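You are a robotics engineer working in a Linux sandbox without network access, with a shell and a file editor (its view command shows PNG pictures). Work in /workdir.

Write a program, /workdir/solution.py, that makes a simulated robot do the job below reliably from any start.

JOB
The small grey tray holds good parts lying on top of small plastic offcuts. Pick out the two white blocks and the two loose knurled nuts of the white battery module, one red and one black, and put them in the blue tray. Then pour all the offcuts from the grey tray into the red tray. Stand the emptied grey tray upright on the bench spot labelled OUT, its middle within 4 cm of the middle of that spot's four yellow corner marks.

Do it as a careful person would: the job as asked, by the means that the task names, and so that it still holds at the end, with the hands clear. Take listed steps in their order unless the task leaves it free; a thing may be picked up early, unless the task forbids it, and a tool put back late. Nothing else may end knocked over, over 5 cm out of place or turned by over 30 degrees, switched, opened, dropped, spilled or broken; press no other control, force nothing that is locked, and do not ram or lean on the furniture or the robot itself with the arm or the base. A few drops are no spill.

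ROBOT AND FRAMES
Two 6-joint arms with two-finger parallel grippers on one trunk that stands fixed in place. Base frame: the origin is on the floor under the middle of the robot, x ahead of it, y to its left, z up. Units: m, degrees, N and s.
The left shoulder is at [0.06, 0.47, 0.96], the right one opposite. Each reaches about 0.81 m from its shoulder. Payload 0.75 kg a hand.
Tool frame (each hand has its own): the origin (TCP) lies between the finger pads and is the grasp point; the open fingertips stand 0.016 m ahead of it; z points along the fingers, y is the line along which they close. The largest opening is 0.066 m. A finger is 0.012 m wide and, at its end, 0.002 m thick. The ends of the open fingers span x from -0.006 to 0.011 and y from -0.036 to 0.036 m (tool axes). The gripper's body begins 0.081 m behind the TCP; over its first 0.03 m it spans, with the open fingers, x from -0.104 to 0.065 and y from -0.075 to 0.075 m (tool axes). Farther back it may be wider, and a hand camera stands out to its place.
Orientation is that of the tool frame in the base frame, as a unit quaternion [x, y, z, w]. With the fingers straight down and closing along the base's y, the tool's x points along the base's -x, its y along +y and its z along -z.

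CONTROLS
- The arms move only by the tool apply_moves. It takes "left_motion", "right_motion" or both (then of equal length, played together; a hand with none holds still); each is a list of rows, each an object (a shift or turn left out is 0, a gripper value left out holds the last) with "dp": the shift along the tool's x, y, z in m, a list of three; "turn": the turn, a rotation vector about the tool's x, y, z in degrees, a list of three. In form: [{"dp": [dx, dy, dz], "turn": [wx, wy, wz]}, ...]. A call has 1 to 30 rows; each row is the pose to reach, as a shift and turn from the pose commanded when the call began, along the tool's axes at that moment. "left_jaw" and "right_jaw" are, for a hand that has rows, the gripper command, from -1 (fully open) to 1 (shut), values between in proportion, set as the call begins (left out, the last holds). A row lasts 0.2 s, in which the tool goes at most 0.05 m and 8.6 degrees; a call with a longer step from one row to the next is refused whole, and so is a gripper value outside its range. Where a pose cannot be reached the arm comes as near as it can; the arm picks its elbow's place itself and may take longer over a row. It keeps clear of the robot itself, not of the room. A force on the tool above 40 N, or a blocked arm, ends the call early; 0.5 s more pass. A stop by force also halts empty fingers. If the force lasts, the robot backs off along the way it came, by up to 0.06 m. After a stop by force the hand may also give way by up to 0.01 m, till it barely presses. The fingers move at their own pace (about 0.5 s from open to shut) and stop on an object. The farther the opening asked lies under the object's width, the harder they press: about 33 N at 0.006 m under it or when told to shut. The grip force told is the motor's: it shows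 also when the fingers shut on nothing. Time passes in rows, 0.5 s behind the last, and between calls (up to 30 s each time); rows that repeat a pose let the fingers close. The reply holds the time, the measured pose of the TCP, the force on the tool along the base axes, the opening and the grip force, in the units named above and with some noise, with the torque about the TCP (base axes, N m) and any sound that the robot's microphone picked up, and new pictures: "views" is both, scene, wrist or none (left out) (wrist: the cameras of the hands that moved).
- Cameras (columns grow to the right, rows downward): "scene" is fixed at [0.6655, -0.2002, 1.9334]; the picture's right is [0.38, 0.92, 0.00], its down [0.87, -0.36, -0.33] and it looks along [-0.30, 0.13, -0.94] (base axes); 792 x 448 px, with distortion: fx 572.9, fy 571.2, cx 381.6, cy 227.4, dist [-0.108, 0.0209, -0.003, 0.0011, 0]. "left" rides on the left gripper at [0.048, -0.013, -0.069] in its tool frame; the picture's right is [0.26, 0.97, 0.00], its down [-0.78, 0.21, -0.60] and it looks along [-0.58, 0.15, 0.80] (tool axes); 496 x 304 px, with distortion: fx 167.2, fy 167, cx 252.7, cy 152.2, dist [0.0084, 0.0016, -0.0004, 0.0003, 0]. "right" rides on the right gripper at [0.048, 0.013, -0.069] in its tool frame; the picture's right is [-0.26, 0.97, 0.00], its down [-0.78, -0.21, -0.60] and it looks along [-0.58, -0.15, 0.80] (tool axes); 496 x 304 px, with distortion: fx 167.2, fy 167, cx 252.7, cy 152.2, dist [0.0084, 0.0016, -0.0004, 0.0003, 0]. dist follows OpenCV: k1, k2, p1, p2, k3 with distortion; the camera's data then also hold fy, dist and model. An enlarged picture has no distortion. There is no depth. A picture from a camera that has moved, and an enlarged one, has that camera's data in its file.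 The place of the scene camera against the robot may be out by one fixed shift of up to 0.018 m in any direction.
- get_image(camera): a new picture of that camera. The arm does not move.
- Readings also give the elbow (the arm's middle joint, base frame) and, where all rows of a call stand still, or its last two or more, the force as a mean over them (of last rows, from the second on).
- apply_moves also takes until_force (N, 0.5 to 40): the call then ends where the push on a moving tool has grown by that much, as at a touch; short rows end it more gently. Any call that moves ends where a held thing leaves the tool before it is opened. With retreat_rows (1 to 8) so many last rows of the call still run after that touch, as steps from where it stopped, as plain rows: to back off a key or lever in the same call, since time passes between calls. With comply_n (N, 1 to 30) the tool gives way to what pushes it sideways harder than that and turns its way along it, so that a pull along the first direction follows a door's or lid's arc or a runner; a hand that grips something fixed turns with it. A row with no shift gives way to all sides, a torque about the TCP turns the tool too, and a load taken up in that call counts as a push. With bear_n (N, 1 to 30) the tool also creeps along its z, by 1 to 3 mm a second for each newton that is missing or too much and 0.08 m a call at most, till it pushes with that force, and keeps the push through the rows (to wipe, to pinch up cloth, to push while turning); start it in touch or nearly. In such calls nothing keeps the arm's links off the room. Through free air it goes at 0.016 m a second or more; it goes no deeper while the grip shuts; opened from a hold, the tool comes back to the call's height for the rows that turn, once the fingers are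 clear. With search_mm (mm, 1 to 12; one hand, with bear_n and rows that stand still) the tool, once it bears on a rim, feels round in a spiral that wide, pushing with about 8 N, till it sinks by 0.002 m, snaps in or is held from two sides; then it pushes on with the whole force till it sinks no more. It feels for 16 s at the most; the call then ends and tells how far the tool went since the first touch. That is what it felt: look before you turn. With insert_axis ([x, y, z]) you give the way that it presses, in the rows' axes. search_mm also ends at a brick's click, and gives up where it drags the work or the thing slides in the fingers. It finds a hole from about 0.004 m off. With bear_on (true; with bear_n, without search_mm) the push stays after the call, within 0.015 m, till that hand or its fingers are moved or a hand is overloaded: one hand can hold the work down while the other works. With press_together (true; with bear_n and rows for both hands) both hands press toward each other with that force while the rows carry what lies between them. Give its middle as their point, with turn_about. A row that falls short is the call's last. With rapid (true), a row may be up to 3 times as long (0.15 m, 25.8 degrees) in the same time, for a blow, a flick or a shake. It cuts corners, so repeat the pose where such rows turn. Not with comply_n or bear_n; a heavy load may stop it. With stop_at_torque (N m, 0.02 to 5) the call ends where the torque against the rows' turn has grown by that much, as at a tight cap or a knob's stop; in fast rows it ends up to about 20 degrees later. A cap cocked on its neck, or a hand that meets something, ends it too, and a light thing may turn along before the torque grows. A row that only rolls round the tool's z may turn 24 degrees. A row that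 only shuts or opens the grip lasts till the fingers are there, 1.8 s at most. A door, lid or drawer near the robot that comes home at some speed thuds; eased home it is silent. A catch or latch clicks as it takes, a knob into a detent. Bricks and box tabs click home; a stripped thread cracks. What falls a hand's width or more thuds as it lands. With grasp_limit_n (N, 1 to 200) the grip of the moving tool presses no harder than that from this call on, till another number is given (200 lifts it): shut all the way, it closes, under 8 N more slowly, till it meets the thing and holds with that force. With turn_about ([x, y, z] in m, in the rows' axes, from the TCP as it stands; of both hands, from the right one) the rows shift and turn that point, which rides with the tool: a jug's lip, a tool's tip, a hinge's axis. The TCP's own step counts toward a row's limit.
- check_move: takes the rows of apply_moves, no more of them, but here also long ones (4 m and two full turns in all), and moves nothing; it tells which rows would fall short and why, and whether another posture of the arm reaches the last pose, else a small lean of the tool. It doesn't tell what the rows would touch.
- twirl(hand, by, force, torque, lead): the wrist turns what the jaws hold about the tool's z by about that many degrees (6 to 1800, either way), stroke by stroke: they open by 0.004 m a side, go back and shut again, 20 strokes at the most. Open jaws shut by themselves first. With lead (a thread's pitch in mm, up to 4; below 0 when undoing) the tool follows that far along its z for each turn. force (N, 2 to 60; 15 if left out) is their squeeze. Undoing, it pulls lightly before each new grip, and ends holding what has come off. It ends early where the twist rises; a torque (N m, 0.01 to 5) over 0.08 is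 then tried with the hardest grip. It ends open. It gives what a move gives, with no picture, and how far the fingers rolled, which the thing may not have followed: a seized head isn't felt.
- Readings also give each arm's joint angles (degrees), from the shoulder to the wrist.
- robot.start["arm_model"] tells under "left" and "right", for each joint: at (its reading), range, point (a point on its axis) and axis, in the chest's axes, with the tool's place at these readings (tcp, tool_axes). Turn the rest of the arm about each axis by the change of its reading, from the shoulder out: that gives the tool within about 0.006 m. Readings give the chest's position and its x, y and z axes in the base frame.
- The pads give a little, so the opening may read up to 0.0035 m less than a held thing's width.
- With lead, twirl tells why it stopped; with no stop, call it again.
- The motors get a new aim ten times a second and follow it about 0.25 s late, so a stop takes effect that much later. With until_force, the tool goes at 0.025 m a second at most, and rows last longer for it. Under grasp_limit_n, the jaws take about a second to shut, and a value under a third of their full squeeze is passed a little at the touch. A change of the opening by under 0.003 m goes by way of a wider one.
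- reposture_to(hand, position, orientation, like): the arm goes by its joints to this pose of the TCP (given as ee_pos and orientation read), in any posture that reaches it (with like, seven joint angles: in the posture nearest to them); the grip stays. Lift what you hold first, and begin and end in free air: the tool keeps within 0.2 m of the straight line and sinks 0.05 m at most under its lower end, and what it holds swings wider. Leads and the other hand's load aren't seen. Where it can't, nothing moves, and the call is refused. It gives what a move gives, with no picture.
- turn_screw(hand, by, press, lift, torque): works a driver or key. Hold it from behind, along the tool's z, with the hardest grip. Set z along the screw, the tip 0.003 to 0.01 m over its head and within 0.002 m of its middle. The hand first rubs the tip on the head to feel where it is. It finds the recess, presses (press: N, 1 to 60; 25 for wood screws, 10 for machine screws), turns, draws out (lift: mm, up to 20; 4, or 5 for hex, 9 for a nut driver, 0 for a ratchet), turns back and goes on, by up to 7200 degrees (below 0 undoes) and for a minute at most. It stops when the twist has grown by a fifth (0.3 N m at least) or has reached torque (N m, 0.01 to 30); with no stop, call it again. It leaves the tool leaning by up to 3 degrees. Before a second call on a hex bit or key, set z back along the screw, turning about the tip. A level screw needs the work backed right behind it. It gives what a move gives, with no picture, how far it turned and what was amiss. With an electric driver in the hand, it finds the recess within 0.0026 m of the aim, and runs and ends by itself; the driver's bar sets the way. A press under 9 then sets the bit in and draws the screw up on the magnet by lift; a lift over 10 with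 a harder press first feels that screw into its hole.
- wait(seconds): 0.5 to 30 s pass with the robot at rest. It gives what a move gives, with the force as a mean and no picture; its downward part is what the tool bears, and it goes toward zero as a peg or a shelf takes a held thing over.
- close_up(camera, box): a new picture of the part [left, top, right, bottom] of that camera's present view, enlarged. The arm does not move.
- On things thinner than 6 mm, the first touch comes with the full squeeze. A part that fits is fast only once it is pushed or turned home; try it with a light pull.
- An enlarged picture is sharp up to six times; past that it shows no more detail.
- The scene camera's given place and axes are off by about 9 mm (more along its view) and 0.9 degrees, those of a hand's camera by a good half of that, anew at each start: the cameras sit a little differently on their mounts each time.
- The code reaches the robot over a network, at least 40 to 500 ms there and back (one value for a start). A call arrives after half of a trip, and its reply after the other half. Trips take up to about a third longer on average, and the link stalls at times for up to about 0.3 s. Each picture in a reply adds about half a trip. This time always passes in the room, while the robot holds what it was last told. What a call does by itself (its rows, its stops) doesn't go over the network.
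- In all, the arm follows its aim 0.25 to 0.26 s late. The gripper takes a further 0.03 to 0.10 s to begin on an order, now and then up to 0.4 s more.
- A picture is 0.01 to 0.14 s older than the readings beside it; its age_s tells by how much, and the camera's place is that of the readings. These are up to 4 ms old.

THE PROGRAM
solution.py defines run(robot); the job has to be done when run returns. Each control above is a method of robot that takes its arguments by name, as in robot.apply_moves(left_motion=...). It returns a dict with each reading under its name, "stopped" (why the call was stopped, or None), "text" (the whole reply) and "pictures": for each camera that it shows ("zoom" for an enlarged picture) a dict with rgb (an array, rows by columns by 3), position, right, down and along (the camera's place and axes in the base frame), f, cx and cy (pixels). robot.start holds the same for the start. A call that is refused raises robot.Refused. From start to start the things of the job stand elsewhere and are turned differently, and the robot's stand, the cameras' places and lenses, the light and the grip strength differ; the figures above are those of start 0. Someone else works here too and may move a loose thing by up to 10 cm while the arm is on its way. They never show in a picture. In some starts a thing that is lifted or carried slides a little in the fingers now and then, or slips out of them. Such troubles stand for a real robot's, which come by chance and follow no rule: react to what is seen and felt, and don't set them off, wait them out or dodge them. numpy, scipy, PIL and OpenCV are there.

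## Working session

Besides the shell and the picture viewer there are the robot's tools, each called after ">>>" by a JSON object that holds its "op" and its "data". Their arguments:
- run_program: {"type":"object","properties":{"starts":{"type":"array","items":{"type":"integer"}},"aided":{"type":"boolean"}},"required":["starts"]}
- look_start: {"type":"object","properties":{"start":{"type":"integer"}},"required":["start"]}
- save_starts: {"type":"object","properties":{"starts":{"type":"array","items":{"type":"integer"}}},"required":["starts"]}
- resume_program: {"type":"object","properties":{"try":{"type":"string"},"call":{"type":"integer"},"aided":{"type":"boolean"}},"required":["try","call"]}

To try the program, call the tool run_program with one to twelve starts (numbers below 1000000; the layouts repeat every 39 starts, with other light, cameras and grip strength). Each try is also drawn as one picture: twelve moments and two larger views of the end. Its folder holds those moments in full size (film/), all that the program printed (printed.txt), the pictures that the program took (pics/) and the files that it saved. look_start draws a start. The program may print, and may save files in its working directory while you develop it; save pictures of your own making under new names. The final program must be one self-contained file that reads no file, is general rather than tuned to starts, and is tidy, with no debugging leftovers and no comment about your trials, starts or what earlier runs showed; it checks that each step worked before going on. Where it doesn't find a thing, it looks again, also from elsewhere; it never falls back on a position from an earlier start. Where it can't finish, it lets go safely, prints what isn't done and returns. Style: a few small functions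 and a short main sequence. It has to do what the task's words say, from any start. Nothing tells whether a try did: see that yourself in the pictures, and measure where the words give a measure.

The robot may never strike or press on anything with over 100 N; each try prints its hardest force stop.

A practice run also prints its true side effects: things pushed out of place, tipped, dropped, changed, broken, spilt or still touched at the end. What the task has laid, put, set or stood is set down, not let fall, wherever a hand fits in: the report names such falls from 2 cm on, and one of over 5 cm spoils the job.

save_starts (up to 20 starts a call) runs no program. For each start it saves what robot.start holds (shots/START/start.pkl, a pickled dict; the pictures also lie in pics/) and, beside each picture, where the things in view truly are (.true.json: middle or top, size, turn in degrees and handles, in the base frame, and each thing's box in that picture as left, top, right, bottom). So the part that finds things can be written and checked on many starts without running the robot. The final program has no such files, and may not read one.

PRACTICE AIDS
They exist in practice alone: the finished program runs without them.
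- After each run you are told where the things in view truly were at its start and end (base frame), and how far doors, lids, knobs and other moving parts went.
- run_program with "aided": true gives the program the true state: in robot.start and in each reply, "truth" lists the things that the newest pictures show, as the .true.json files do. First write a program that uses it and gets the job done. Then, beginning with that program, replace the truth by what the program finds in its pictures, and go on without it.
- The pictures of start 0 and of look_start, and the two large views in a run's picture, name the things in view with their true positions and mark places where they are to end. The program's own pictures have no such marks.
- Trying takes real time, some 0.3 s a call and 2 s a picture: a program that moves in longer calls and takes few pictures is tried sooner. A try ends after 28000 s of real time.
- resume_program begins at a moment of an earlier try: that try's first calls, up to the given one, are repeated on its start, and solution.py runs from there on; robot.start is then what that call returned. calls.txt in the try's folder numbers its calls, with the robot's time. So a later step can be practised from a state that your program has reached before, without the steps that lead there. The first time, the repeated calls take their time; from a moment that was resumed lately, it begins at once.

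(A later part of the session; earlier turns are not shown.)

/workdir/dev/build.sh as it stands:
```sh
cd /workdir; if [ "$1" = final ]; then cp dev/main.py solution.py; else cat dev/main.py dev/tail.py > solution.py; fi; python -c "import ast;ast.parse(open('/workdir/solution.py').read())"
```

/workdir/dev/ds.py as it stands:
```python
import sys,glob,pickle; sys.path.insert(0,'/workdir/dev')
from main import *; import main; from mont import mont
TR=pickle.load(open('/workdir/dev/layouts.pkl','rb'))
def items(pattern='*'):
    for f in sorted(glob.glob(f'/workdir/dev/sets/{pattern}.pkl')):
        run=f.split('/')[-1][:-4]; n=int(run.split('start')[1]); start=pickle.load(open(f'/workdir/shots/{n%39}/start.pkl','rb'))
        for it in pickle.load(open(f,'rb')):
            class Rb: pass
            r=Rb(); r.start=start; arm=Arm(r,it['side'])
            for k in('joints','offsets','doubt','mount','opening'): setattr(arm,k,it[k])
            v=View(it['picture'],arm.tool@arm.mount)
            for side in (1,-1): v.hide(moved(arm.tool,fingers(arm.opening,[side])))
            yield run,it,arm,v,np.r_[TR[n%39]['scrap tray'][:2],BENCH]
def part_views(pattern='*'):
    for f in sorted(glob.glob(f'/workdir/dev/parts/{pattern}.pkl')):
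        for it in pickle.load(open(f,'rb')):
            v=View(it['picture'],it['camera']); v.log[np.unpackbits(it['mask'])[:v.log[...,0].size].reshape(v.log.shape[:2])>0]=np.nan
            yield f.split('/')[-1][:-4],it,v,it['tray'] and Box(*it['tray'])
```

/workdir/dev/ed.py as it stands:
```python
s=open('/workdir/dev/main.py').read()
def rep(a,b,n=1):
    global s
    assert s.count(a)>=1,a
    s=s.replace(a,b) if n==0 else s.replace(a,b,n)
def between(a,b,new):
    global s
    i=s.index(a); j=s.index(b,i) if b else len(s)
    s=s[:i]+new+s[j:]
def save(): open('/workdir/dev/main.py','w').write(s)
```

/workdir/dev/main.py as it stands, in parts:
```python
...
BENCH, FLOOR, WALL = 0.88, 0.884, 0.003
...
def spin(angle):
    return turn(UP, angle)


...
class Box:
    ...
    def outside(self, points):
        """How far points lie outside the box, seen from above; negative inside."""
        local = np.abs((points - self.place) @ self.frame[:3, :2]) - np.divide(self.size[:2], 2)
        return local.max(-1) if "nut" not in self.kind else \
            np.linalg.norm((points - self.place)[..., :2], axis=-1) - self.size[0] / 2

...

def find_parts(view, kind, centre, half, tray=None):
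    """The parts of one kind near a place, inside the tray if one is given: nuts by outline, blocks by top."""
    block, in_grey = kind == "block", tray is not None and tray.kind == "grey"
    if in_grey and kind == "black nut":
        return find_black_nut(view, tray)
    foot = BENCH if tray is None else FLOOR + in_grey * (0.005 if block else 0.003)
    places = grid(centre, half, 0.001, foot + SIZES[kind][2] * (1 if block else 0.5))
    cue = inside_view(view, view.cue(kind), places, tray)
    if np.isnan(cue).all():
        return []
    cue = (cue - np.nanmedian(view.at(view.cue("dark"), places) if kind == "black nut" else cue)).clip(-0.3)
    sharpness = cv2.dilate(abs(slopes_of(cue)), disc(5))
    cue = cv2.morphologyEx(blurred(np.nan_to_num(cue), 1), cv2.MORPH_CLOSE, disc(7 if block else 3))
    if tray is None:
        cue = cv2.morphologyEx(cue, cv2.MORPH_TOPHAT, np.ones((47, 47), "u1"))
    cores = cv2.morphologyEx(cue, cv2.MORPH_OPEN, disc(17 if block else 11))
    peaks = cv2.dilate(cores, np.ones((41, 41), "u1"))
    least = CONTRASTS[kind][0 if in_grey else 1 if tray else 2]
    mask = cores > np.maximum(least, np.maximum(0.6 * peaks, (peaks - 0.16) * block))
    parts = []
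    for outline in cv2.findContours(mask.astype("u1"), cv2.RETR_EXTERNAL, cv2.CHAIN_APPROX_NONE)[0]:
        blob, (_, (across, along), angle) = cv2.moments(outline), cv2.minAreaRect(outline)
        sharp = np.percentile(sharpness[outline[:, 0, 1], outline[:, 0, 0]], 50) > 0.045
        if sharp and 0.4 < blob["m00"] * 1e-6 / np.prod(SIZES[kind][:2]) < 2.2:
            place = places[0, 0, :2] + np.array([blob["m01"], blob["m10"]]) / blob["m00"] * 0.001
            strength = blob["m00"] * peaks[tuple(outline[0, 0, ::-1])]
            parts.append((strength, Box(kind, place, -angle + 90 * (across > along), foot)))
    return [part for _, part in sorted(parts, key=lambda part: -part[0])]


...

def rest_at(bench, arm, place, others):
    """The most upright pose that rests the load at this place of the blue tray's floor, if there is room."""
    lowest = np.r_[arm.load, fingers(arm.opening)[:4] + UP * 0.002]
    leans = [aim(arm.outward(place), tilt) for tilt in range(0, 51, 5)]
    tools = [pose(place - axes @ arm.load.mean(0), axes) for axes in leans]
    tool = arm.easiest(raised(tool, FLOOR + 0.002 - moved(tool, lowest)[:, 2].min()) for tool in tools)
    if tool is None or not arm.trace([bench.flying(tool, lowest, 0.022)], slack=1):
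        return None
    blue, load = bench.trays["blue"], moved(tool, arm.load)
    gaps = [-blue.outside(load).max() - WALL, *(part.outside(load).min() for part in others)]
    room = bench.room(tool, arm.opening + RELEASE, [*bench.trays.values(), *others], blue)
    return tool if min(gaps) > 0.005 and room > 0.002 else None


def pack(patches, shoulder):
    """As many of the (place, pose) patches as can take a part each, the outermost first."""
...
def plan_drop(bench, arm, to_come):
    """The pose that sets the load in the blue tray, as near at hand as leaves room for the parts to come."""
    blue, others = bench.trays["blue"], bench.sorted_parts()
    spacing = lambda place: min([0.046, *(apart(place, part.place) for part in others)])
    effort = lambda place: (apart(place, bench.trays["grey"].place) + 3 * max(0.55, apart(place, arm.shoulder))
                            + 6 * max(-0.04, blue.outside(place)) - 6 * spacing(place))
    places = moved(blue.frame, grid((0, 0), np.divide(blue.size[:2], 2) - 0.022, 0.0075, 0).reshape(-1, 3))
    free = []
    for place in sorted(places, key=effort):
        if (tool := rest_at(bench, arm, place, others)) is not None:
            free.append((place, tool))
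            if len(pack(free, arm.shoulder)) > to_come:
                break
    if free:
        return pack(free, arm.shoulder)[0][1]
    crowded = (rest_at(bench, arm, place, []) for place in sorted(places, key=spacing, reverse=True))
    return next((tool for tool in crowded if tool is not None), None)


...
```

```bash
cd /workdir/dev; cp main.py main_v7.py; cat > e70.py <<'EOF'
from ed import *
rep('''def find_parts(view, kind, centre, half, tray=None):''','''def outlines(mask, longest):
    """The outlines of a mask's blobs; one too long for a single part is cut in two."""
    for outline in cv2.findContours(mask.astype("u1"), cv2.RETR_EXTERNAL, cv2.CHAIN_APPROX_NONE)[0]:
        middle, (across, along), angle = cv2.minAreaRect(outline)
        ahead = (outline[:, 0] - middle) @ spin(angle + 90 * (along > across))[:2, 0] > 0
        yield from (outline[ahead], outline[~ahead]) if max(across, along) > longest else (outline,)


def find_parts(view, kind, centre, half, tray=None):''')
rep('''    for outline in cv2.findContours(mask.astype("u1"), cv2.RETR_EXTERNAL, cv2.CHAIN_APPROX_NONE)[0]:
        blob, (_, (across''','''    for outline in outlines(mask, 49 if block and tray else np.inf):
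        blob, (_, (across''')
rep('''def rest_at(bench, arm, place, others):''','''def rest_at(bench, arm, place, others, gap):''')
rep('''    gaps = [-blue.outside(load).max() - WALL, *(part.outside(load).min() for part in others)]
''','''    fits = blue.outside(load).max() < -WALL - 0.005 and all(part.outside(load).min() > gap for part in others)
''')
rep('''    return tool if min(gaps) > 0.005 and room > 0.002 else None''','''    return tool if fits and room > 0.002 else None''')
between('''    free = []
    for place in sorted(places, key=effort):''','''    crowded = (''','''    for gap in (0.012, 0.005):
        free = []
        for place in sorted(places, key=effort):
            if (tool := rest_at(bench, arm, place, others, gap)) is not None:
                free.append((place, tool))
                if len(packed := pack(free, arm.shoulder)) > to_come:
                    return packed[0][1]
    if free:
        return packed[0][1]
''')
rep('''rest_at(bench, arm, place, []) for''','''rest_at(bench, arm, place, [], 0) for''')
save()
EOF
python e70.py; cat > t50.py <<'EOF'
from ds import *
import importlib.util
sp=importlib.util.spec_from_file_location('old','main_v7.py'); old=importlib.util.module_from_spec(sp); sp.loader.exec_module(old)
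n=0;d=0
for run,it,v,tray in part_views('*'):
    if 'block' not in it['kinds'] or not tray: continue
    a=old.find_parts(v,'block',tray.place,.6*tray.size[0],tray); b=main.find_parts(v,'block',tray.place,.6*tray.size[0],tray); n+=1
    if len(a)!=len(b): d+=1; print(run,it['i'],tray.kind,[(np.round(p.place[:2]*1e3).tolist(),round(p.yaw)) for p in a],'->',[(np.round(p.place[:2]*1e3).tolist(),round(p.yaw)) for p in b]) if d<14 or '124' not in run else 0
print(n,d)
EOF
python t50.py; cat kin.py | head -80
```

```text
026_start124 51 blue [([437.0, -392.0], 26)] -> [([419.0, -401.0], 9), ([455.0, -382.0], 14)]
026_start124 73 blue [([438.0, -392.0], 27)] -> [([421.0, -401.0], 9), ([457.0, -383.0], 14)]
026_start124 77 blue [([435.0, -391.0], 24)] -> [([418.0, -400.0], 8), ([454.0, -382.0], 14)]
026_start124 80 blue [([438.0, -393.0], 25)] -> [([420.0, -402.0], 9), ([457.0, -384.0], 14)]
026_start124 102 blue [([439.0, -390.0], 25)] -> [([422.0, -398.0], 9), ([456.0, -382.0], 14)]
026_start124 105 blue [([442.0, -393.0], 27)] -> [([424.0, -402.0], 9), ([460.0, -384.0], 13)]
026_start124 108 blue [([443.0, -393.0], 27)] -> [([425.0, -402.0], 9), ([460.0, -383.0], 14)]
026_start124 126 blue [([453.0, -389.0], 28)] -> [([436.0, -399.0], 11), ([471.0, -380.0], 11)]
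026_start124 130 blue [([442.0, -392.0], 26)] -> [([430.0, -398.0], 10), ([458.0, -384.0], 36)]
026_start124 133 blue [([452.0, -390.0], 27)] -> [([435.0, -399.0], 11), ([470.0, -381.0], 11)]
026_start124 146 blue [([442.0, -393.0], 24)] -> [([430.0, -398.0], 11), ([457.0, -385.0], 36)]
026_start124 149 blue [([452.0, -390.0], 27)] -> [([434.0, -399.0], 11), ([470.0, -381.0], 11)]
026_start124 152 blue [([453.0, -390.0], 28)] -> [([436.0, -399.0], 10), ([470.0, -381.0], 11)]
1162 46
"""Whole runs on an ideal arm with true perception: kin.py moved? seeds layouts..."""
import sys,pickle,time; sys.path.insert(0,'/workdir/dev')
import main; from main import *
np.set_printoptions(precision=0,suppress=True,linewidth=200)
S=pickle.load(open('/workdir/dev/t14.pkl','rb')); TR=pickle.load(open('/workdir/dev/layouts.pkl','rb'))
main.LAG[:]=0; W={}
class Dummy:
    def hide(s,*a): pass
class Rb:
    class Refused(Exception): pass
    def __init__(s,i): s.start=pickle.load(open(f'/workdir/shots/{i}/start.pkl','rb')); s.r=dict(s.start,stopped=None); s.arms={h:Arm(s,h) for h in('left','right')}; s.q={h:a.joints for h,a in s.arms.items()}; s.rows=0
    def put(s,h,T,like):
        a=s.arms[h]; s.q[h]=q=a.inverse(T,like); s.r=dict(s.r); s.r.update({h+'_ee_pos':T[:3,3],h+'_orientation':Rotation.from_matrix(T[:3,:3]).as_quat(),h+'_joint angles':np.insert(q*a.mirror,2,0)}); return s.r
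    def reposture_to(s,hand,position,orientation,like): return s.put(hand,pose(position,Rotation.from_quat(orientation).as_matrix()),np.delete(like,2)*s.arms[hand].mirror)
    def apply_moves(s,**k):
        h='left' if 'left_motion' in k else 'right'; T0=s.arms[h].forward(s.q[h])
        for row in k[h+'_motion']: s.put(h,T0@pose(row['dp'],turn(row['turn'],1)),s.q[h]); s.rows+=1
        if h+'_jaw' in k:
            w=(1-k[h+'_jaw'])/2*JAW; s.r[h+'_grip_force']=33*(w==0)
            if w==0:
                p=min(W['parts'],key=lambda p:apart(p.place,T0[:3,3])); w=.002
                if T0[2,3]<.9145 and apart(p.place,T0[:3,3])<.012: w=p.size[1]; W['parts'].remove(p)
            s.r[h+'_width']=w
        return s.r
def survey(b,arms):
    for a in arms: a.jump(a.rest)
    b.trays=dict(W['trays']); b.spot=W['spot']; b.clutter=W['clutter']
def calibrate(a): a.mount=np.eye(4)
def note_left(b,t,nl=Bench.note_left):
    nl(b,t)
    if t.kind=='grey': W['trays']['grey']=t
    else: W['parts'].append(Box(t.kind,t.place+rng.normal(0,.003,3),t.yaw,FLOOR))
noisy=lambda t:Box(t.kind,t.place+rng.normal(0,.001,3),t.yaw+rng.normal(0,1),t.place[2])
main.survey=survey; Arm.calibrate=calibrate; Arm.view=lambda a,p=None:Dummy(); Bench.view=lambda a,p=None:Dummy(); Bench.note_left=note_left
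main.find_tray=lambda v,k,*a,**kw:noisy(W['trays'][k]); Arm.fit_tray=lambda a,v,t,*r:noisy(W['trays'][t.kind]); main.find_spot=lambda *a:W['spot']; main.is_littered=lambda *a:False
main.find_parts=lambda v,k,c,h,t=None:[noisy(p) for p in W['parts'] if p.kind==k and t is not None and t.outside(p.place)<0]
def clear(a,b): return min(a.outside(moved(b.frame,grid((0,0),np.divide(b.size[:2],2),.005,0).reshape(-1,3))).min(),1)
for seed in range(*map(int,sys.argv[2].split(':'))):
  for i in map(int,sys.argv[3:]) if sys.argv[3:] else range(39):
    rng=np.random.default_rng([seed,i]); tr,spot,cl=S[i]; T=TR[i]
    W.update(trays={k:Box(k,T[n][:2],tr[k].yaw if k!='grey' else 90) for k,n in(('grey','scrap tray'),('blue','busbar tray'),('red','reject tray'))},spot=np.r_[T['outfeed spot'][:2],BENCH],clutter=cl.astype('f4')); note=''
    if sys.argv[1]!='none':
        k=sys.argv[1]; b=Bench(None); b.clutter=W['clutter']
        for _ in range(200):
            a=rng.uniform(0,360); d=rng.uniform(.04,.1)*spin(a)[:,0]; o=W['trays'][k]; n=Box(k,o.place+d,o.yaw+rng.uniform(-20,20))
            if all(clear(n,t)>.01 for t in [*W['trays'].values(),Box('grey',W['spot'],90)] if t.kind!=k or t.place[0]==W['spot'][0]) and b.to_clutter(moved(n.frame,n.corners())).min()>.01 and n.place[0]>.3: W['trays'][k]=n; note='%s %s %.0f'%(k,d[:2]*1e3,n.yaw); break
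    g=W['trays']['grey']; W['parts']=[Box(k,moved(g.frame,np.array([y,-x,0])),g.yaw,z) for k,x,y,z in(('block',0,-.034,.889),('block',0,.035,.889),('red nut',.016,-.002,.887),('black nut',-.016,-.001,.887))]
    out=[]; main.print=lambda *a:out.append(' '.join(map(str,a))[:70]); r=Rb(i); t0=time.time(); main.run(r)
    if out: print('\n',seed,i,note,dict(Counter(out)),flush=True)
    else: print('.',end='',flush=True)
```

```bash
cd /workdir/dev; time python kin.py none 0:1; cd ..; sh dev/build.sh
```

```text
.......................................
real	3m13.738s
user	3m11.488s
sys	0m0.140s
```

>>> {"op": "run_program", "data": {"starts": [124,132,133,134,135,136,137,138]}}

```text
start 124: the program ran to its end; ended at 190 s after 119 calls; force stops 0; side effects: none; picture: runs/027_start124/film.png
truly, at the start (base frame, m): spacer block middle [0.42, -0.234, 0.9], turned 90.0 degrees; busbar tray top [0.392, -0.408, 0.884], turned -3.0 degrees; spacer block middle [0.42, -0.165, 0.898], turned 89.0 degrees; knurled terminal nut middle [0.436, -0.202, 0.894], turned 89.0 degrees; knurled terminal nut middle [0.404, -0.201, 0.894], turned 92.0 degrees; scrap tray middle [0.42, -0.2, 0.9], turned 90.0 degrees; reject tray middle [0.414, 0.176, 0.9], turned -81.0 degrees; plastic offcut middle [0.435, -0.225, 0.887], turned 90.0 degrees; plastic offcut middle [0.435, -0.18, 0.887], turned 110.0 degrees; plastic offcut middle [0.405, -0.225, 0.887], turned 130.0 degrees; plastic offcut middle [0.405, -0.18, 0.887], turned 150.0 degrees; outfeed spot top [0.64, -0.17, 0.88], turned 90.0 degrees; busbar tray middle [0.392, -0.408, 0.89], turned -3.0 degrees; marker pen middle [0.549, 0.65, 0.889], turned 92.0 degrees; knurled terminal nut middle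 [0.596, 0.24, 0.946], turned -87.0 degrees
truly, at the end (base frame, m): spacer block middle [0.458, -0.382, 0.894], turned 14.0 degrees; busbar tray top [0.393, -0.408, 0.884], turned -3.0 degrees; spacer block middle [0.415, -0.399, 0.893], turned 13.0 degrees; knurled terminal nut middle [0.376, -0.369, 0.891], turned 109.0 degrees; knurled terminal nut middle [0.329, -0.371, 0.891], turned 112.0 degrees; scrap tray middle [0.643, -0.169, 0.9], turned 91.0 degrees; reject tray middle [0.414, 0.176, 0.9], turned -81.0 degrees; plastic offcut middle [0.388, 0.18, 0.887], turned -3.0 degrees; plastic offcut middle [0.41, 0.267, 0.891], turned -65.0 degrees; plastic offcut middle [0.396, 0.132, 0.891], turned -21.0 degrees; plastic offcut middle [0.461, 0.158, 0.887], turned 48.0 degrees; outfeed spot top [0.64, -0.17, 0.88], turned 90.0 degrees; busbar tray middle [0.393, -0.408, 0.89], turned -3.0 degrees; marker pen middle [0.549, 0.65, 0.889], turned 92.0 degrees; sponge middle [0.6, -0.675, 0.896]
truly, parts that move: right clamp arm turns from 0 (shut) to 85 (open) degrees: 0 at the start, 0 to 0 on the way, 0 at the end; test button slides from 0 (shut) to 3 (open) mm: -0 at the start, -0 to -0 on the way, -0 at the end; probe switch turns from 0 (shut) to 90 (open) degrees: 0 at the start, 0 to 0 on the way, 0 at the end; test range dial turns from 0 (shut) to 90 (open) degrees: 0 at the start, 0 to 0 on the way, 0 at the end
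calls 119 clock 189.8

start 132: the program ran to its end; ended at 215 s after 116 calls; force stops 0; side effects: none; picture: runs/027_start132/film.png
truly, at the start (base frame, m): spacer block middle [0.47, 0.116, 0.9], turned 90.0 degrees; busbar tray top [0.45, -0.133, 0.884], turned 96.0 degrees; spacer block middle [0.47, 0.185, 0.898], turned 89.0 degrees; knurled terminal nut middle [0.486, 0.148, 0.894], turned 89.0 degrees; knurled terminal nut middle [0.454, 0.149, 0.894], turned 92.0 degrees; scrap tray middle [0.47, 0.15, 0.9], turned 90.0 degrees; reject tray middle [0.433, 0.423, 0.9], turned -63.0 degrees; plastic offcut middle [0.485, 0.125, 0.887], turned 90.0 degrees; plastic offcut middle [0.485, 0.17, 0.887], turned 110.0 degrees; plastic offcut middle [0.455, 0.125, 0.887], turned 130.0 degrees; plastic offcut middle [0.455, 0.17, 0.887], turned 150.0 degrees; outfeed spot top [0.69, 0.18, 0.88], turned 90.0 degrees
truly, at the end (base frame, m): spacer block middle [0.477, -0.064, 0.894], turned 128.0 degrees; busbar tray top [0.45, -0.134, 0.884], turned 96.0 degrees; spacer block middle [0.444, -0.094, 0.893], turned 124.0 degrees; knurled terminal nut middle [0.417, -0.14, 0.891], turned 38.0 degrees; knurled terminal nut middle [0.41, -0.065, 0.891], turned 37.0 degrees; scrap tray middle [0.679, 0.183, 0.9], turned 91.0 degrees; reject tray middle [0.433, 0.423, 0.9], turned -63.0 degrees; plastic offcut middle [0.401, 0.47, 0.887], turned 99.0 degrees; plastic offcut middle [0.374, 0.524, 0.887], turned -100.0 degrees; plastic offcut middle [0.44, 0.473, 0.887], turned 109.0 degrees; plastic offcut middle [0.418, 0.549, 0.887], turned -148.0 degrees; outfeed spot top [0.69, 0.18, 0.88], turned 90.0 degrees; knurled terminal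 nut middle [0.646, 0.59, 0.946], turned -87.0 degrees
truly, parts that move: test button slides from 0 (shut) to 3 (open) mm: -0 at the start, -0 to -0 on the way, -0 at the end; probe switch turns from 0 (shut) to 90 (open) degrees: 0 at the start, 0 to 0 on the way, 0 at the end; test range dial turns from 0 (shut) to 90 (open) degrees: 0 at the start, 0 to 0 on the way, 0 at the end; right clamp arm turns from 0 (shut) to 85 (open) degrees: 0 at the start, 0 to 0 on the way, 0 at the end
calls 116 clock 214.6

start 133: the program ran to its end; ended at 201 s after 120 calls; force stops 0; side effects: none; picture: runs/027_start133/film.png
truly, at the start (base frame, m): spacer block middle [0.47, 0.116, 0.9], turned 90.0 degrees; busbar tray top [0.4, -0.163, 0.884], turned 80.0 degrees; spacer block middle [0.47, 0.185, 0.898], turned 89.0 degrees; knurled terminal nut middle [0.486, 0.148, 0.894], turned 89.0 degrees; knurled terminal nut middle [0.454, 0.149, 0.894], turned 92.0 degrees; scrap tray middle [0.47, 0.15, 0.9], turned 90.0 degrees; reject tray middle [0.458, 0.382, 0.9], turned -97.0 degrees; plastic offcut middle [0.485, 0.125, 0.887], turned 90.0 degrees; plastic offcut middle [0.485, 0.17, 0.887], turned 110.0 degrees; plastic offcut middle [0.455, 0.125, 0.887], turned 130.0 degrees; plastic offcut middle [0.455, 0.17, 0.887], turned 150.0 degrees; outfeed spot top [0.69, 0.18, 0.88], turned 90.0 degrees; busbar tray middle [0.4, -0.163, 0.89], turned 80.0 degrees
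truly, at the end (base frame, m): spacer block middle [0.451, -0.099, 0.894], turned 132.0 degrees; busbar tray top [0.4, -0.163, 0.884], turned 80.0 degrees; spacer block middle [0.403, -0.11, 0.893], turned 121.0 degrees; knurled terminal nut middle [0.418, -0.155, 0.891], turned 45.0 degrees; knurled terminal nut middle [0.377, -0.077, 0.891], turned 37.0 degrees; scrap tray middle [0.686, 0.175, 0.9], turned 80.0 degrees; reject tray middle [0.458, 0.382, 0.9], turned -97.0 degrees; plastic offcut middle [0.461, 0.443, 0.887], turned 14.0 degrees; plastic offcut middle [0.476, 0.423, 0.887], turned 131.0 degrees; plastic offcut middle [0.405, 0.389, 0.891], turned -178.0 degrees; plastic offcut middle [0.504, 0.486, 0.891], turned -95.0 degrees; outfeed spot top [0.69, 0.18, 0.88], turned 90.0 degrees; knurled terminal nut middle [0.646, 0.59, 0.946], turned -87.0 degrees
truly, parts that move: test button slides from 0 (shut) to 3 (open) mm: -0 at the start, -0 to -0 on the way, -0 at the end; probe switch turns from 0 (shut) to 90 (open) degrees: 0 at the start, 0 to 0 on the way, 0 at the end; test range dial turns from 0 (shut) to 90 (open) degrees: 0 at the start, 0 to 0 on the way, 0 at the end; right clamp arm turns from 0 (shut) to 85 (open) degrees: 0 at the start, 0 to 0 on the way, 0 at the end
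calls 120 clock 200.6

start 134: the program ran to its end; ended at 191 s after 128 calls; force stops 0; side effects: none; picture: runs/027_start134/film.png
truly, at the start (base frame, m): spacer block middle [0.42, -0.234, 0.9], turned 90.0 degrees; busbar tray top [0.497, -0.424, 0.884], turned -85.0 degrees; spacer block middle [0.42, -0.165, 0.898], turned 89.0 degrees; knurled terminal nut middle [0.436, -0.202, 0.894], turned 89.0 degrees; knurled terminal nut middle [0.404, -0.201, 0.894], turned 92.0 degrees; scrap tray middle [0.42, -0.2, 0.9], turned 90.0 degrees; reject tray middle [0.386, 0.12, 0.9], turned 55.0 degrees; plastic offcut middle [0.435, -0.225, 0.887], turned 90.0 degrees; plastic offcut middle [0.435, -0.18, 0.887], turned 110.0 degrees; plastic offcut middle [0.405, -0.225, 0.887], turned 130.0 degrees; plastic offcut middle [0.405, -0.18, 0.887], turned 150.0 degrees; outfeed spot top [0.64, -0.17, 0.88], turned 90.0 degrees; busbar tray middle [0.497, -0.424, 0.89], turned -85.0 degrees; marker pen middle [0.549, 0.65, 0.889], turned 92.0 degrees; knurled terminal nut middle [0.596, 0.24, 0.946], turned -87.0 degrees
truly, at the end (base frame, m): spacer block middle [0.528, -0.352, 0.894], turned 15.0 degrees; busbar tray top [0.497, -0.424, 0.884], turned -85.0 degrees; spacer block middle [0.511, -0.398, 0.893], turned 10.0 degrees; knurled terminal nut middle [0.474, -0.347, 0.891], turned 109.0 degrees; knurled terminal nut middle [0.463, -0.389, 0.891], turned 106.0 degrees; scrap tray middle [0.652, -0.166, 0.9], turned 93.0 degrees; reject tray middle [0.386, 0.12, 0.9], turned 55.0 degrees; plastic offcut middle [0.332, 0.122, 0.887], turned 14.0 degrees; plastic offcut middle [0.462, 0.141, 0.887], turned -27.0 degrees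; plastic offcut middle [0.37, 0.002, 0.887], turned 78.0 degrees; plastic offcut middle [0.337, 0.158, 0.887], turned -79.0 degrees; outfeed spot top [0.64, -0.17, 0.88], turned 90.0 degrees; marker pen middle [0.549, 0.65, 0.889], turned 92.0 degrees; busbar tray middle [0.497, -0.424, 0.89], turned -85.0 degrees; sponge middle [0.6, -0.675, 0.896]
truly, parts that move: test button slides from 0 (shut) to 3 (open) mm: -0 at the start, -0 to -0 on the way, -0 at the end; emergency stop button slides from 0 (shut) to 8 (open) mm: 0 at the start, 0 to 0 on the way, 0 at the end; test range dial turns from 0 (shut) to 90 (open) degrees: 0 at the start, 0 to 0 on the way, 0 at the end; probe switch turns from 0 (shut) to 90 (open) degrees: 0 at the start, 0 to 0 on the way, 0 at the end
calls 128 clock 190.6

start 135: the program ran to its end; ended at 217 s after 116 calls; force stops 0; side effects: none; picture: runs/027_start135/film.png
truly, at the start (base frame, m): spacer block middle [0.37, 0.066, 0.9], turned 90.0 degrees; busbar tray top [0.353, -0.094, 0.884], turned -82.0 degrees; spacer block middle [0.37, 0.135, 0.898], turned 89.0 degrees; knurled terminal nut middle [0.386, 0.098, 0.894], turned 89.0 degrees; knurled terminal nut middle [0.354, 0.099, 0.894], turned 92.0 degrees; scrap tray middle [0.37, 0.1, 0.9], turned 90.0 degrees; reject tray middle [0.339, 0.453, 0.9], turned -121.0 degrees; plastic offcut middle [0.385, 0.075, 0.887], turned 90.0 degrees; plastic offcut middle [0.385, 0.12, 0.887], turned 110.0 degrees; plastic offcut middle [0.355, 0.075, 0.887], turned 130.0 degrees; plastic offcut middle [0.355, 0.12, 0.887], turned 150.0 degrees; outfeed spot top [0.59, 0.13, 0.88], turned 90.0 degrees; sponge middle [0.55, -0.375,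 0.896]; knurled terminal nut middle [0.554, 0.4, 0.946], turned -87.0 degrees; busbar tray middle [0.353, -0.094, 0.89], turned -82.0 degrees
truly, at the end (base frame, m): spacer block middle [0.376, -0.041, 0.894], turned 121.0 degrees; busbar tray top [0.353, -0.094, 0.884], turned -82.0 degrees; spacer block middle [0.348, -0.07, 0.893], turned 116.0 degrees; knurled terminal nut middle [0.317, -0.105, 0.891], turned 33.0 degrees; knurled terminal nut middle [0.303, -0.025, 0.891], turned 32.0 degrees; scrap tray middle [0.594, 0.125, 0.9], turned 92.0 degrees; reject tray middle [0.339, 0.453, 0.9], turned -121.0 degrees; plastic offcut middle [0.341, 0.445, 0.891], turned -59.0 degrees; plastic offcut middle [0.277, 0.404, 0.887], turned -141.0 degrees; plastic offcut middle [0.333, 0.324, 0.887], turned 21.0 degrees; plastic offcut middle [0.316, 0.393, 0.887], turned -47.0 degrees; outfeed spot top [0.59, 0.13, 0.88], turned 90.0 degrees; knurled terminal nut middle [0.546, 0.54, 0.946], turned -87.0 degrees; battery module middle [0.55, 0.47, 0.913], turned -87.0 degrees; knurled terminal nut middle [0.554, 0.4, 0.946], turned -87.0 degrees
truly, parts that move: test button slides from 0 (shut) to 3 (open) mm: -0 at the start, -0 to -0 on the way, -0 at the end; probe switch turns from 0 (shut) to 90 (open) degrees: 0 at the start, 0 to 0 on the way, 0 at the end; emergency stop button slides from 0 (shut) to 8 (open) mm: 0 at the start, 0 to 0 on the way, 0 at the end; test range dial turns from 0 (shut) to 90 (open) degrees: 0 at the start, 0 to 0 on the way, 0 at the end; right clamp arm turns from 0 (shut) to 85 (open) degrees: 0 at the start, 0 to 0 on the way, 0 at the end
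calls 116 clock 216.5

start 136: the program ran to its end; ended at 338 s after 178 calls; force stops 0; side effects: none; picture: runs/027_start136/film.png
truly, at the start (base frame, m): spacer block middle [0.37, 0.066, 0.9], turned 90.0 degrees; busbar tray top [0.33, -0.178, 0.884], turned -120.0 degrees; spacer block middle [0.37, 0.135, 0.898], turned 89.0 degrees; knurled terminal nut middle [0.386, 0.098, 0.894], turned 89.0 degrees; knurled terminal nut middle [0.354, 0.099, 0.894], turned 92.0 degrees; scrap tray middle [0.37, 0.1, 0.9], turned 90.0 degrees; reject tray middle [0.337, 0.48, 0.9], turned 66.0 degrees; plastic offcut middle [0.385, 0.075, 0.887], turned 90.0 degrees; plastic offcut middle [0.385, 0.12, 0.887], turned 110.0 degrees; plastic offcut middle [0.355, 0.075, 0.887], turned 130.0 degrees; plastic offcut middle [0.355, 0.12, 0.887], turned 150.0 degrees; outfeed spot top [0.59, 0.13, 0.88], turned 90.0 degrees; sponge middle [0.55, -0.375, 0.896]; knurled terminal nut middle [0.554, 0.4, 0.946], turned -87.0 degrees; busbar tray middle [0.33, -0.178, 0.89], turned -120.0 degrees
truly, at the end (base frame, m): spacer block middle [0.383, -0.125, 0.894], turned 116.0 degrees; busbar tray top [0.331, -0.181, 0.884], turned -120.0 degrees; spacer block middle [0.353, -0.171, 0.893], turned 114.0 degrees; knurled terminal nut middle [0.315, -0.138, 0.891], turned 28.0 degrees; knurled terminal nut middle [0.333, -0.108, 0.891], turned 17.0 degrees; scrap tray middle [0.409, 0.263, 0.9], turned 126.0 degrees; reject tray middle [0.337, 0.48, 0.9], turned 66.0 degrees; plastic offcut middle [0.401, 0.285, 0.887], turned 102.0 degrees; plastic offcut middle [0.397, 0.309, 0.887], turned 140.0 degrees; plastic offcut middle [0.38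, 0.278, 0.887], turned 36.0 degrees; plastic offcut middle [0.369, 0.292, 0.887], turned -163.0 degrees; outfeed spot top [0.59, 0.13, 0.88], turned 90.0 degrees; knurled terminal nut middle [0.546, 0.54, 0.946], turned -87.0 degrees; battery module middle [0.55, 0.47, 0.913], turned -87.0 degrees; knurled terminal nut middle [0.554, 0.4, 0.946], turned -87.0 degrees
truly, parts that move: test button slides from 0 (shut) to 3 (open) mm: -0 at the start, -0 to -0 on the way, -0 at the end; probe switch turns from 0 (shut) to 90 (open) degrees: 0 at the start, 0 to 0 on the way, 0 at the end; test range dial turns from 0 (shut) to 90 (open) degrees: 0 at the start, 0 to 0 on the way, 0 at the end
Setback: the fingers have not closed on the grey tray
Setback: the fingers have not closed on the grey tray
Setback: the fingers have not closed on the grey tray
Setback: the fingers have not closed on the grey tray
Setback: the fingers have not closed on the grey tray
Setback: the fingers have not closed on the grey tray
Not done: the grey tray is not seen empty on the spot
calls 178 clock 337.8

start 137: the program ran to its end; ended at 201 s after 118 calls; force stops 0; side effects: none; picture: runs/027_start137/film.png
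truly, at the start (base frame, m): spacer block middle [0.37, 0.116, 0.9], turned 90.0 degrees; busbar tray top [0.372, -0.137, 0.884], turned 99.0 degrees; spacer block middle [0.37, 0.185, 0.898], turned 89.0 degrees; knurled terminal nut middle [0.386, 0.148, 0.894], turned 89.0 degrees; knurled terminal nut middle [0.354, 0.149, 0.894], turned 92.0 degrees; scrap tray middle [0.37, 0.15, 0.9], turned 90.0 degrees; reject tray middle [0.389, 0.47, 0.9], turned -94.0 degrees; plastic offcut middle [0.385, 0.125, 0.887], turned 90.0 degrees; plastic offcut middle [0.385, 0.17, 0.887], turned 110.0 degrees; plastic offcut middle [0.355, 0.125, 0.887], turned 130.0 degrees; plastic offcut middle [0.355, 0.17, 0.887], turned 150.0 degrees; outfeed spot top [0.59, 0.18, 0.88], turned 90.0 degrees; knurled terminal nut middle [0.554, 0.45, 0.946], turned -87.0 degrees; sponge middle [0.55, -0.325, 0.896]; battery module middle [0.55, 0.52, 0.913], turned -87.0 degrees; busbar tray middle [0.372, -0.137, 0.89], turned 99.0 degrees
truly, at the end (base frame, m): spacer block middle [0.389, -0.095, 0.894], turned 119.0 degrees; busbar tray top [0.372, -0.137, 0.884], turned 99.0 degrees; spacer block middle [0.353, -0.132, 0.893], turned 118.0 degrees; knurled terminal nut middle [0.376, -0.053, 0.891], turned 36.0 degrees; knurled terminal nut middle [0.324, -0.071, 0.891], turned 39.0 degrees; scrap tray middle [0.592, 0.179, 0.9], turned 91.0 degrees; reject tray middle [0.389, 0.47, 0.9], turned -94.0 degrees; plastic offcut middle [0.458, 0.445, 0.887], turned 89.0 degrees; plastic offcut middle [0.428, 0.531, 0.887], turned 44.0 degrees; plastic offcut middle [0.393, 0.471, 0.887], turned -128.0 degrees; plastic offcut middle [0.341, 0.577, 0.887], turned -19.0 degrees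; outfeed spot top [0.59, 0.18, 0.88], turned 90.0 degrees; knurled terminal nut middle [0.546, 0.59, 0.946], turned -87.0 degrees; battery module middle [0.55, 0.52, 0.913], turned -87.0 degrees; knurled terminal nut middle [0.554, 0.45, 0.946], turned -87.0 degrees
truly, parts that move: test button slides from 0 (shut) to 3 (open) mm: -0 at the start, -0 to -0 on the way, -0 at the end; probe switch turns from 0 (shut) to 90 (open) degrees: 0 at the start, 0 to 0 on the way, 0 at the end; emergency stop button slides from 0 (shut) to 8 (open) mm: 0 at the start, 0 to 0 on the way, 0 at the end; test range dial turns from 0 (shut) to 90 (open) degrees: 0 at the start, 0 to 0 on the way, 0 at the end; tester power switch turns from 0 (shut) to 90 (open) degrees: 90 at the start, 90 to 90 on the way, 90 at the end; right clamp arm turns from 0 (shut) to 85 (open) degrees: 0 at the start, 0 to 0 on the way, 0 at the end
calls 118 clock 201.0

start 138: the program ran to its end; ended at 202 s after 120 calls; force stops 0; side effects: none; picture: runs/027_start138/film.png
truly, at the start (base frame, m): spacer block middle [0.47, 0.116, 0.9], turned 90.0 degrees; busbar tray top [0.43, -0.185, 0.884], turned 133.0 degrees; spacer block middle [0.47, 0.185, 0.898], turned 89.0 degrees; knurled terminal nut middle [0.486, 0.148, 0.894], turned 89.0 degrees; knurled terminal nut middle [0.454, 0.149, 0.894], turned 92.0 degrees; scrap tray middle [0.47, 0.15, 0.9], turned 90.0 degrees; reject tray middle [0.437, 0.415, 0.9], turned 63.0 degrees; plastic offcut middle [0.485, 0.125, 0.887], turned 90.0 degrees; plastic offcut middle [0.485, 0.17, 0.887], turned 110.0 degrees; plastic offcut middle [0.455, 0.17, 0.887], turned 150.0 degrees; outfeed spot top [0.69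, 0.18, 0.88], turned 90.0 degrees; busbar tray middle [0.43, -0.185, 0.89], turned 133.0 degrees; knurled terminal nut middle [0.654, 0.45, 0.946], turned -87.0 degrees
truly, at the end (base frame, m): spacer block middle [0.439, -0.136, 0.894], turned 122.0 degrees; busbar tray top [0.43, -0.184, 0.884], turned 133.0 degrees; spacer block middle [0.388, -0.161, 0.893], turned 115.0 degrees; knurled terminal nut middle [0.341, -0.154, 0.891], turned 32.0 degrees; knurled terminal nut middle [0.41, -0.096, 0.891], turned 32.0 degrees; scrap tray middle [0.685, 0.179, 0.9], turned 90.0 degrees; reject tray middle [0.437, 0.415, 0.9], turned 63.0 degrees; plastic offcut middle [0.44, 0.354, 0.887], turned 91.0 degrees; plastic offcut middle [0.428, 0.378, 0.887], turned -25.0 degrees; plastic offcut middle [0.368, 0.342, 0.887], turned 88.0 degrees; plastic offcut middle [0.405, 0.348, 0.887], turned 35.0 degrees; outfeed spot top [0.69, 0.18, 0.88], turned 90.0 degrees
truly, parts that move: test button slides from 0 (shut) to 3 (open) mm: -0 at the start, -0 to -0 on the way, -0 at the end; probe switch turns from 0 (shut) to 90 (open) degrees: 0 at the start, 0 to 0 on the way, 0 at the end; test range dial turns from 0 (shut) to 90 (open) degrees: 0 at the start, 0 to 0 on the way, 0 at the end; emergency stop button slides from 0 (shut) to 8 (open) mm: 0 at the start, 0 to 0 on the way, 0 at the end
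calls 120 clock 201.9
```

```bash
cd /workdir; grep -n -E "plan_pinch|grip|TROUBLE" runs/027_start136/log.txt | tail -50; echo; awk '/plan_pinch/{c++} c==1' runs/027_start136/log.txt | cut -c1-200 | head -40
```

```text
25:#21 36s grip 0.0 -> 25.1 [365.8  60.1 912.8] h-90 t10 
32:#27 46s grip 36.1 -> 36.1 [ 378.  -127.2  913.3] h-63 t35 
51:#39 66s grip 0.0 -> 25.1 [364.7 125.2 911.9] h-90 t0 
58:#45 76s grip 35.9 -> 35.9 [ 339.6 -153.8  931.6] h-66 t38 
76:#57 93s grip 0.0 -> 24.9 [385.3  92.6 908.1] h-3 t13 
83:#63 104s grip 35.9 -> 35.9 [ 306.6 -137.5  902.6] h-68 t32 
101:#75 120s grip 0.0 -> 24.2 [357.7  86.  907.5] h-4 t4 
108:#81 130s grip 33.0 -> 33.0 [ 326.3 -108.   902.9] h-64 t27 
122:#92 149s plan_pinch [367.8 157.6 916. ] h-1 t50 cpu 2.3
127:#96 159s plan_pinch [370.3 188.9 916. ] h3 t50 cpu 2.3
132:#101 171s grip 0.0 -> 0.0 [384.9 187.7 922.6] h3 t54 
133:#102 172s grip 11.0 -> 11.0 [384.9 188.9 922.2] h4 t54 
141:#109 186s plan_pinch [369.8 215.6 916. ] h3 t50 cpu 2.1
146:#115 203s plan_pinch [369.1 244.3 916. ] h8 t50 cpu 2.1
151:#121 218s grip 0.0 -> 0.0 [389.3 242.9 932.2] h10 t57 
152:#122 220s grip 11.0 -> 11.4 [388.5 244.1 932.1] h10 t56 
160:#130 234s plan_pinch [381.5 250.6 916. ] h14 t50 cpu 2.3
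165:#135 247s grip 0.0 -> 0.0 [397.6 246.6 928.5] h15 t55 
166:#136 249s grip 11.0 -> 10.8 [397.6 245.7 929.1] h14 t55 
174:#142 259s plan_pinch [394.  258.6 916. ] h18 t50 cpu 2.5
179:#147 272s grip 0.0 -> 0.0 [404.4 249.1 920.5] h18 t54 
180:#148 273s grip 11.0 -> 10.8 [404.  248.5 920.4] h18 t53 
188:#155 286s plan_pinch [387.8 275.3 916. ] h23 t50 cpu 2.4
193:#161 302s grip 0.0 -> 0.0 [399.3 268.9 919. ] h24 t53 
194:#162 303s grip 11.0 -> 10.6 [399.5 268.6 919.3] h24 t53 
202:#169 316s plan_pinch [382.2 292.8 916. ] h29 t50 cpu 2.2
207:#174 329s grip 0.0 -> 0.0 [387.7 286.2 915.5] h32 t52 
208:#175 331s grip 11.0 -> 10.1 [387.2 285.8 915.5] h32 t52 

#92 149s plan_pinch [367.8 157.6 916. ] h-1 t50 cpu 2.3
#93 156s move [367.8 157.6 950.5] h-1 t50 err [  2.2   2.1 -14.2] [ 0.8 -2.2 -2.5] F[  6 -10  -3] w18.5 
#94 156s fit_tray None off [ 1.1 -0.3  0.  -3.   3.1  3. ] 
#95 159s move [364.3  99.2 980.1] h-1 t0 err [ -2.2   1.2 -15.3] [ 2.4 -1.2  0.2] F[-11  14  -4] w66.0 
#96 159s fit_tray grey[368.1 130.2]93 off [ 1.1 -0.5 -0.1 -3.2  3.   3.1] 
```

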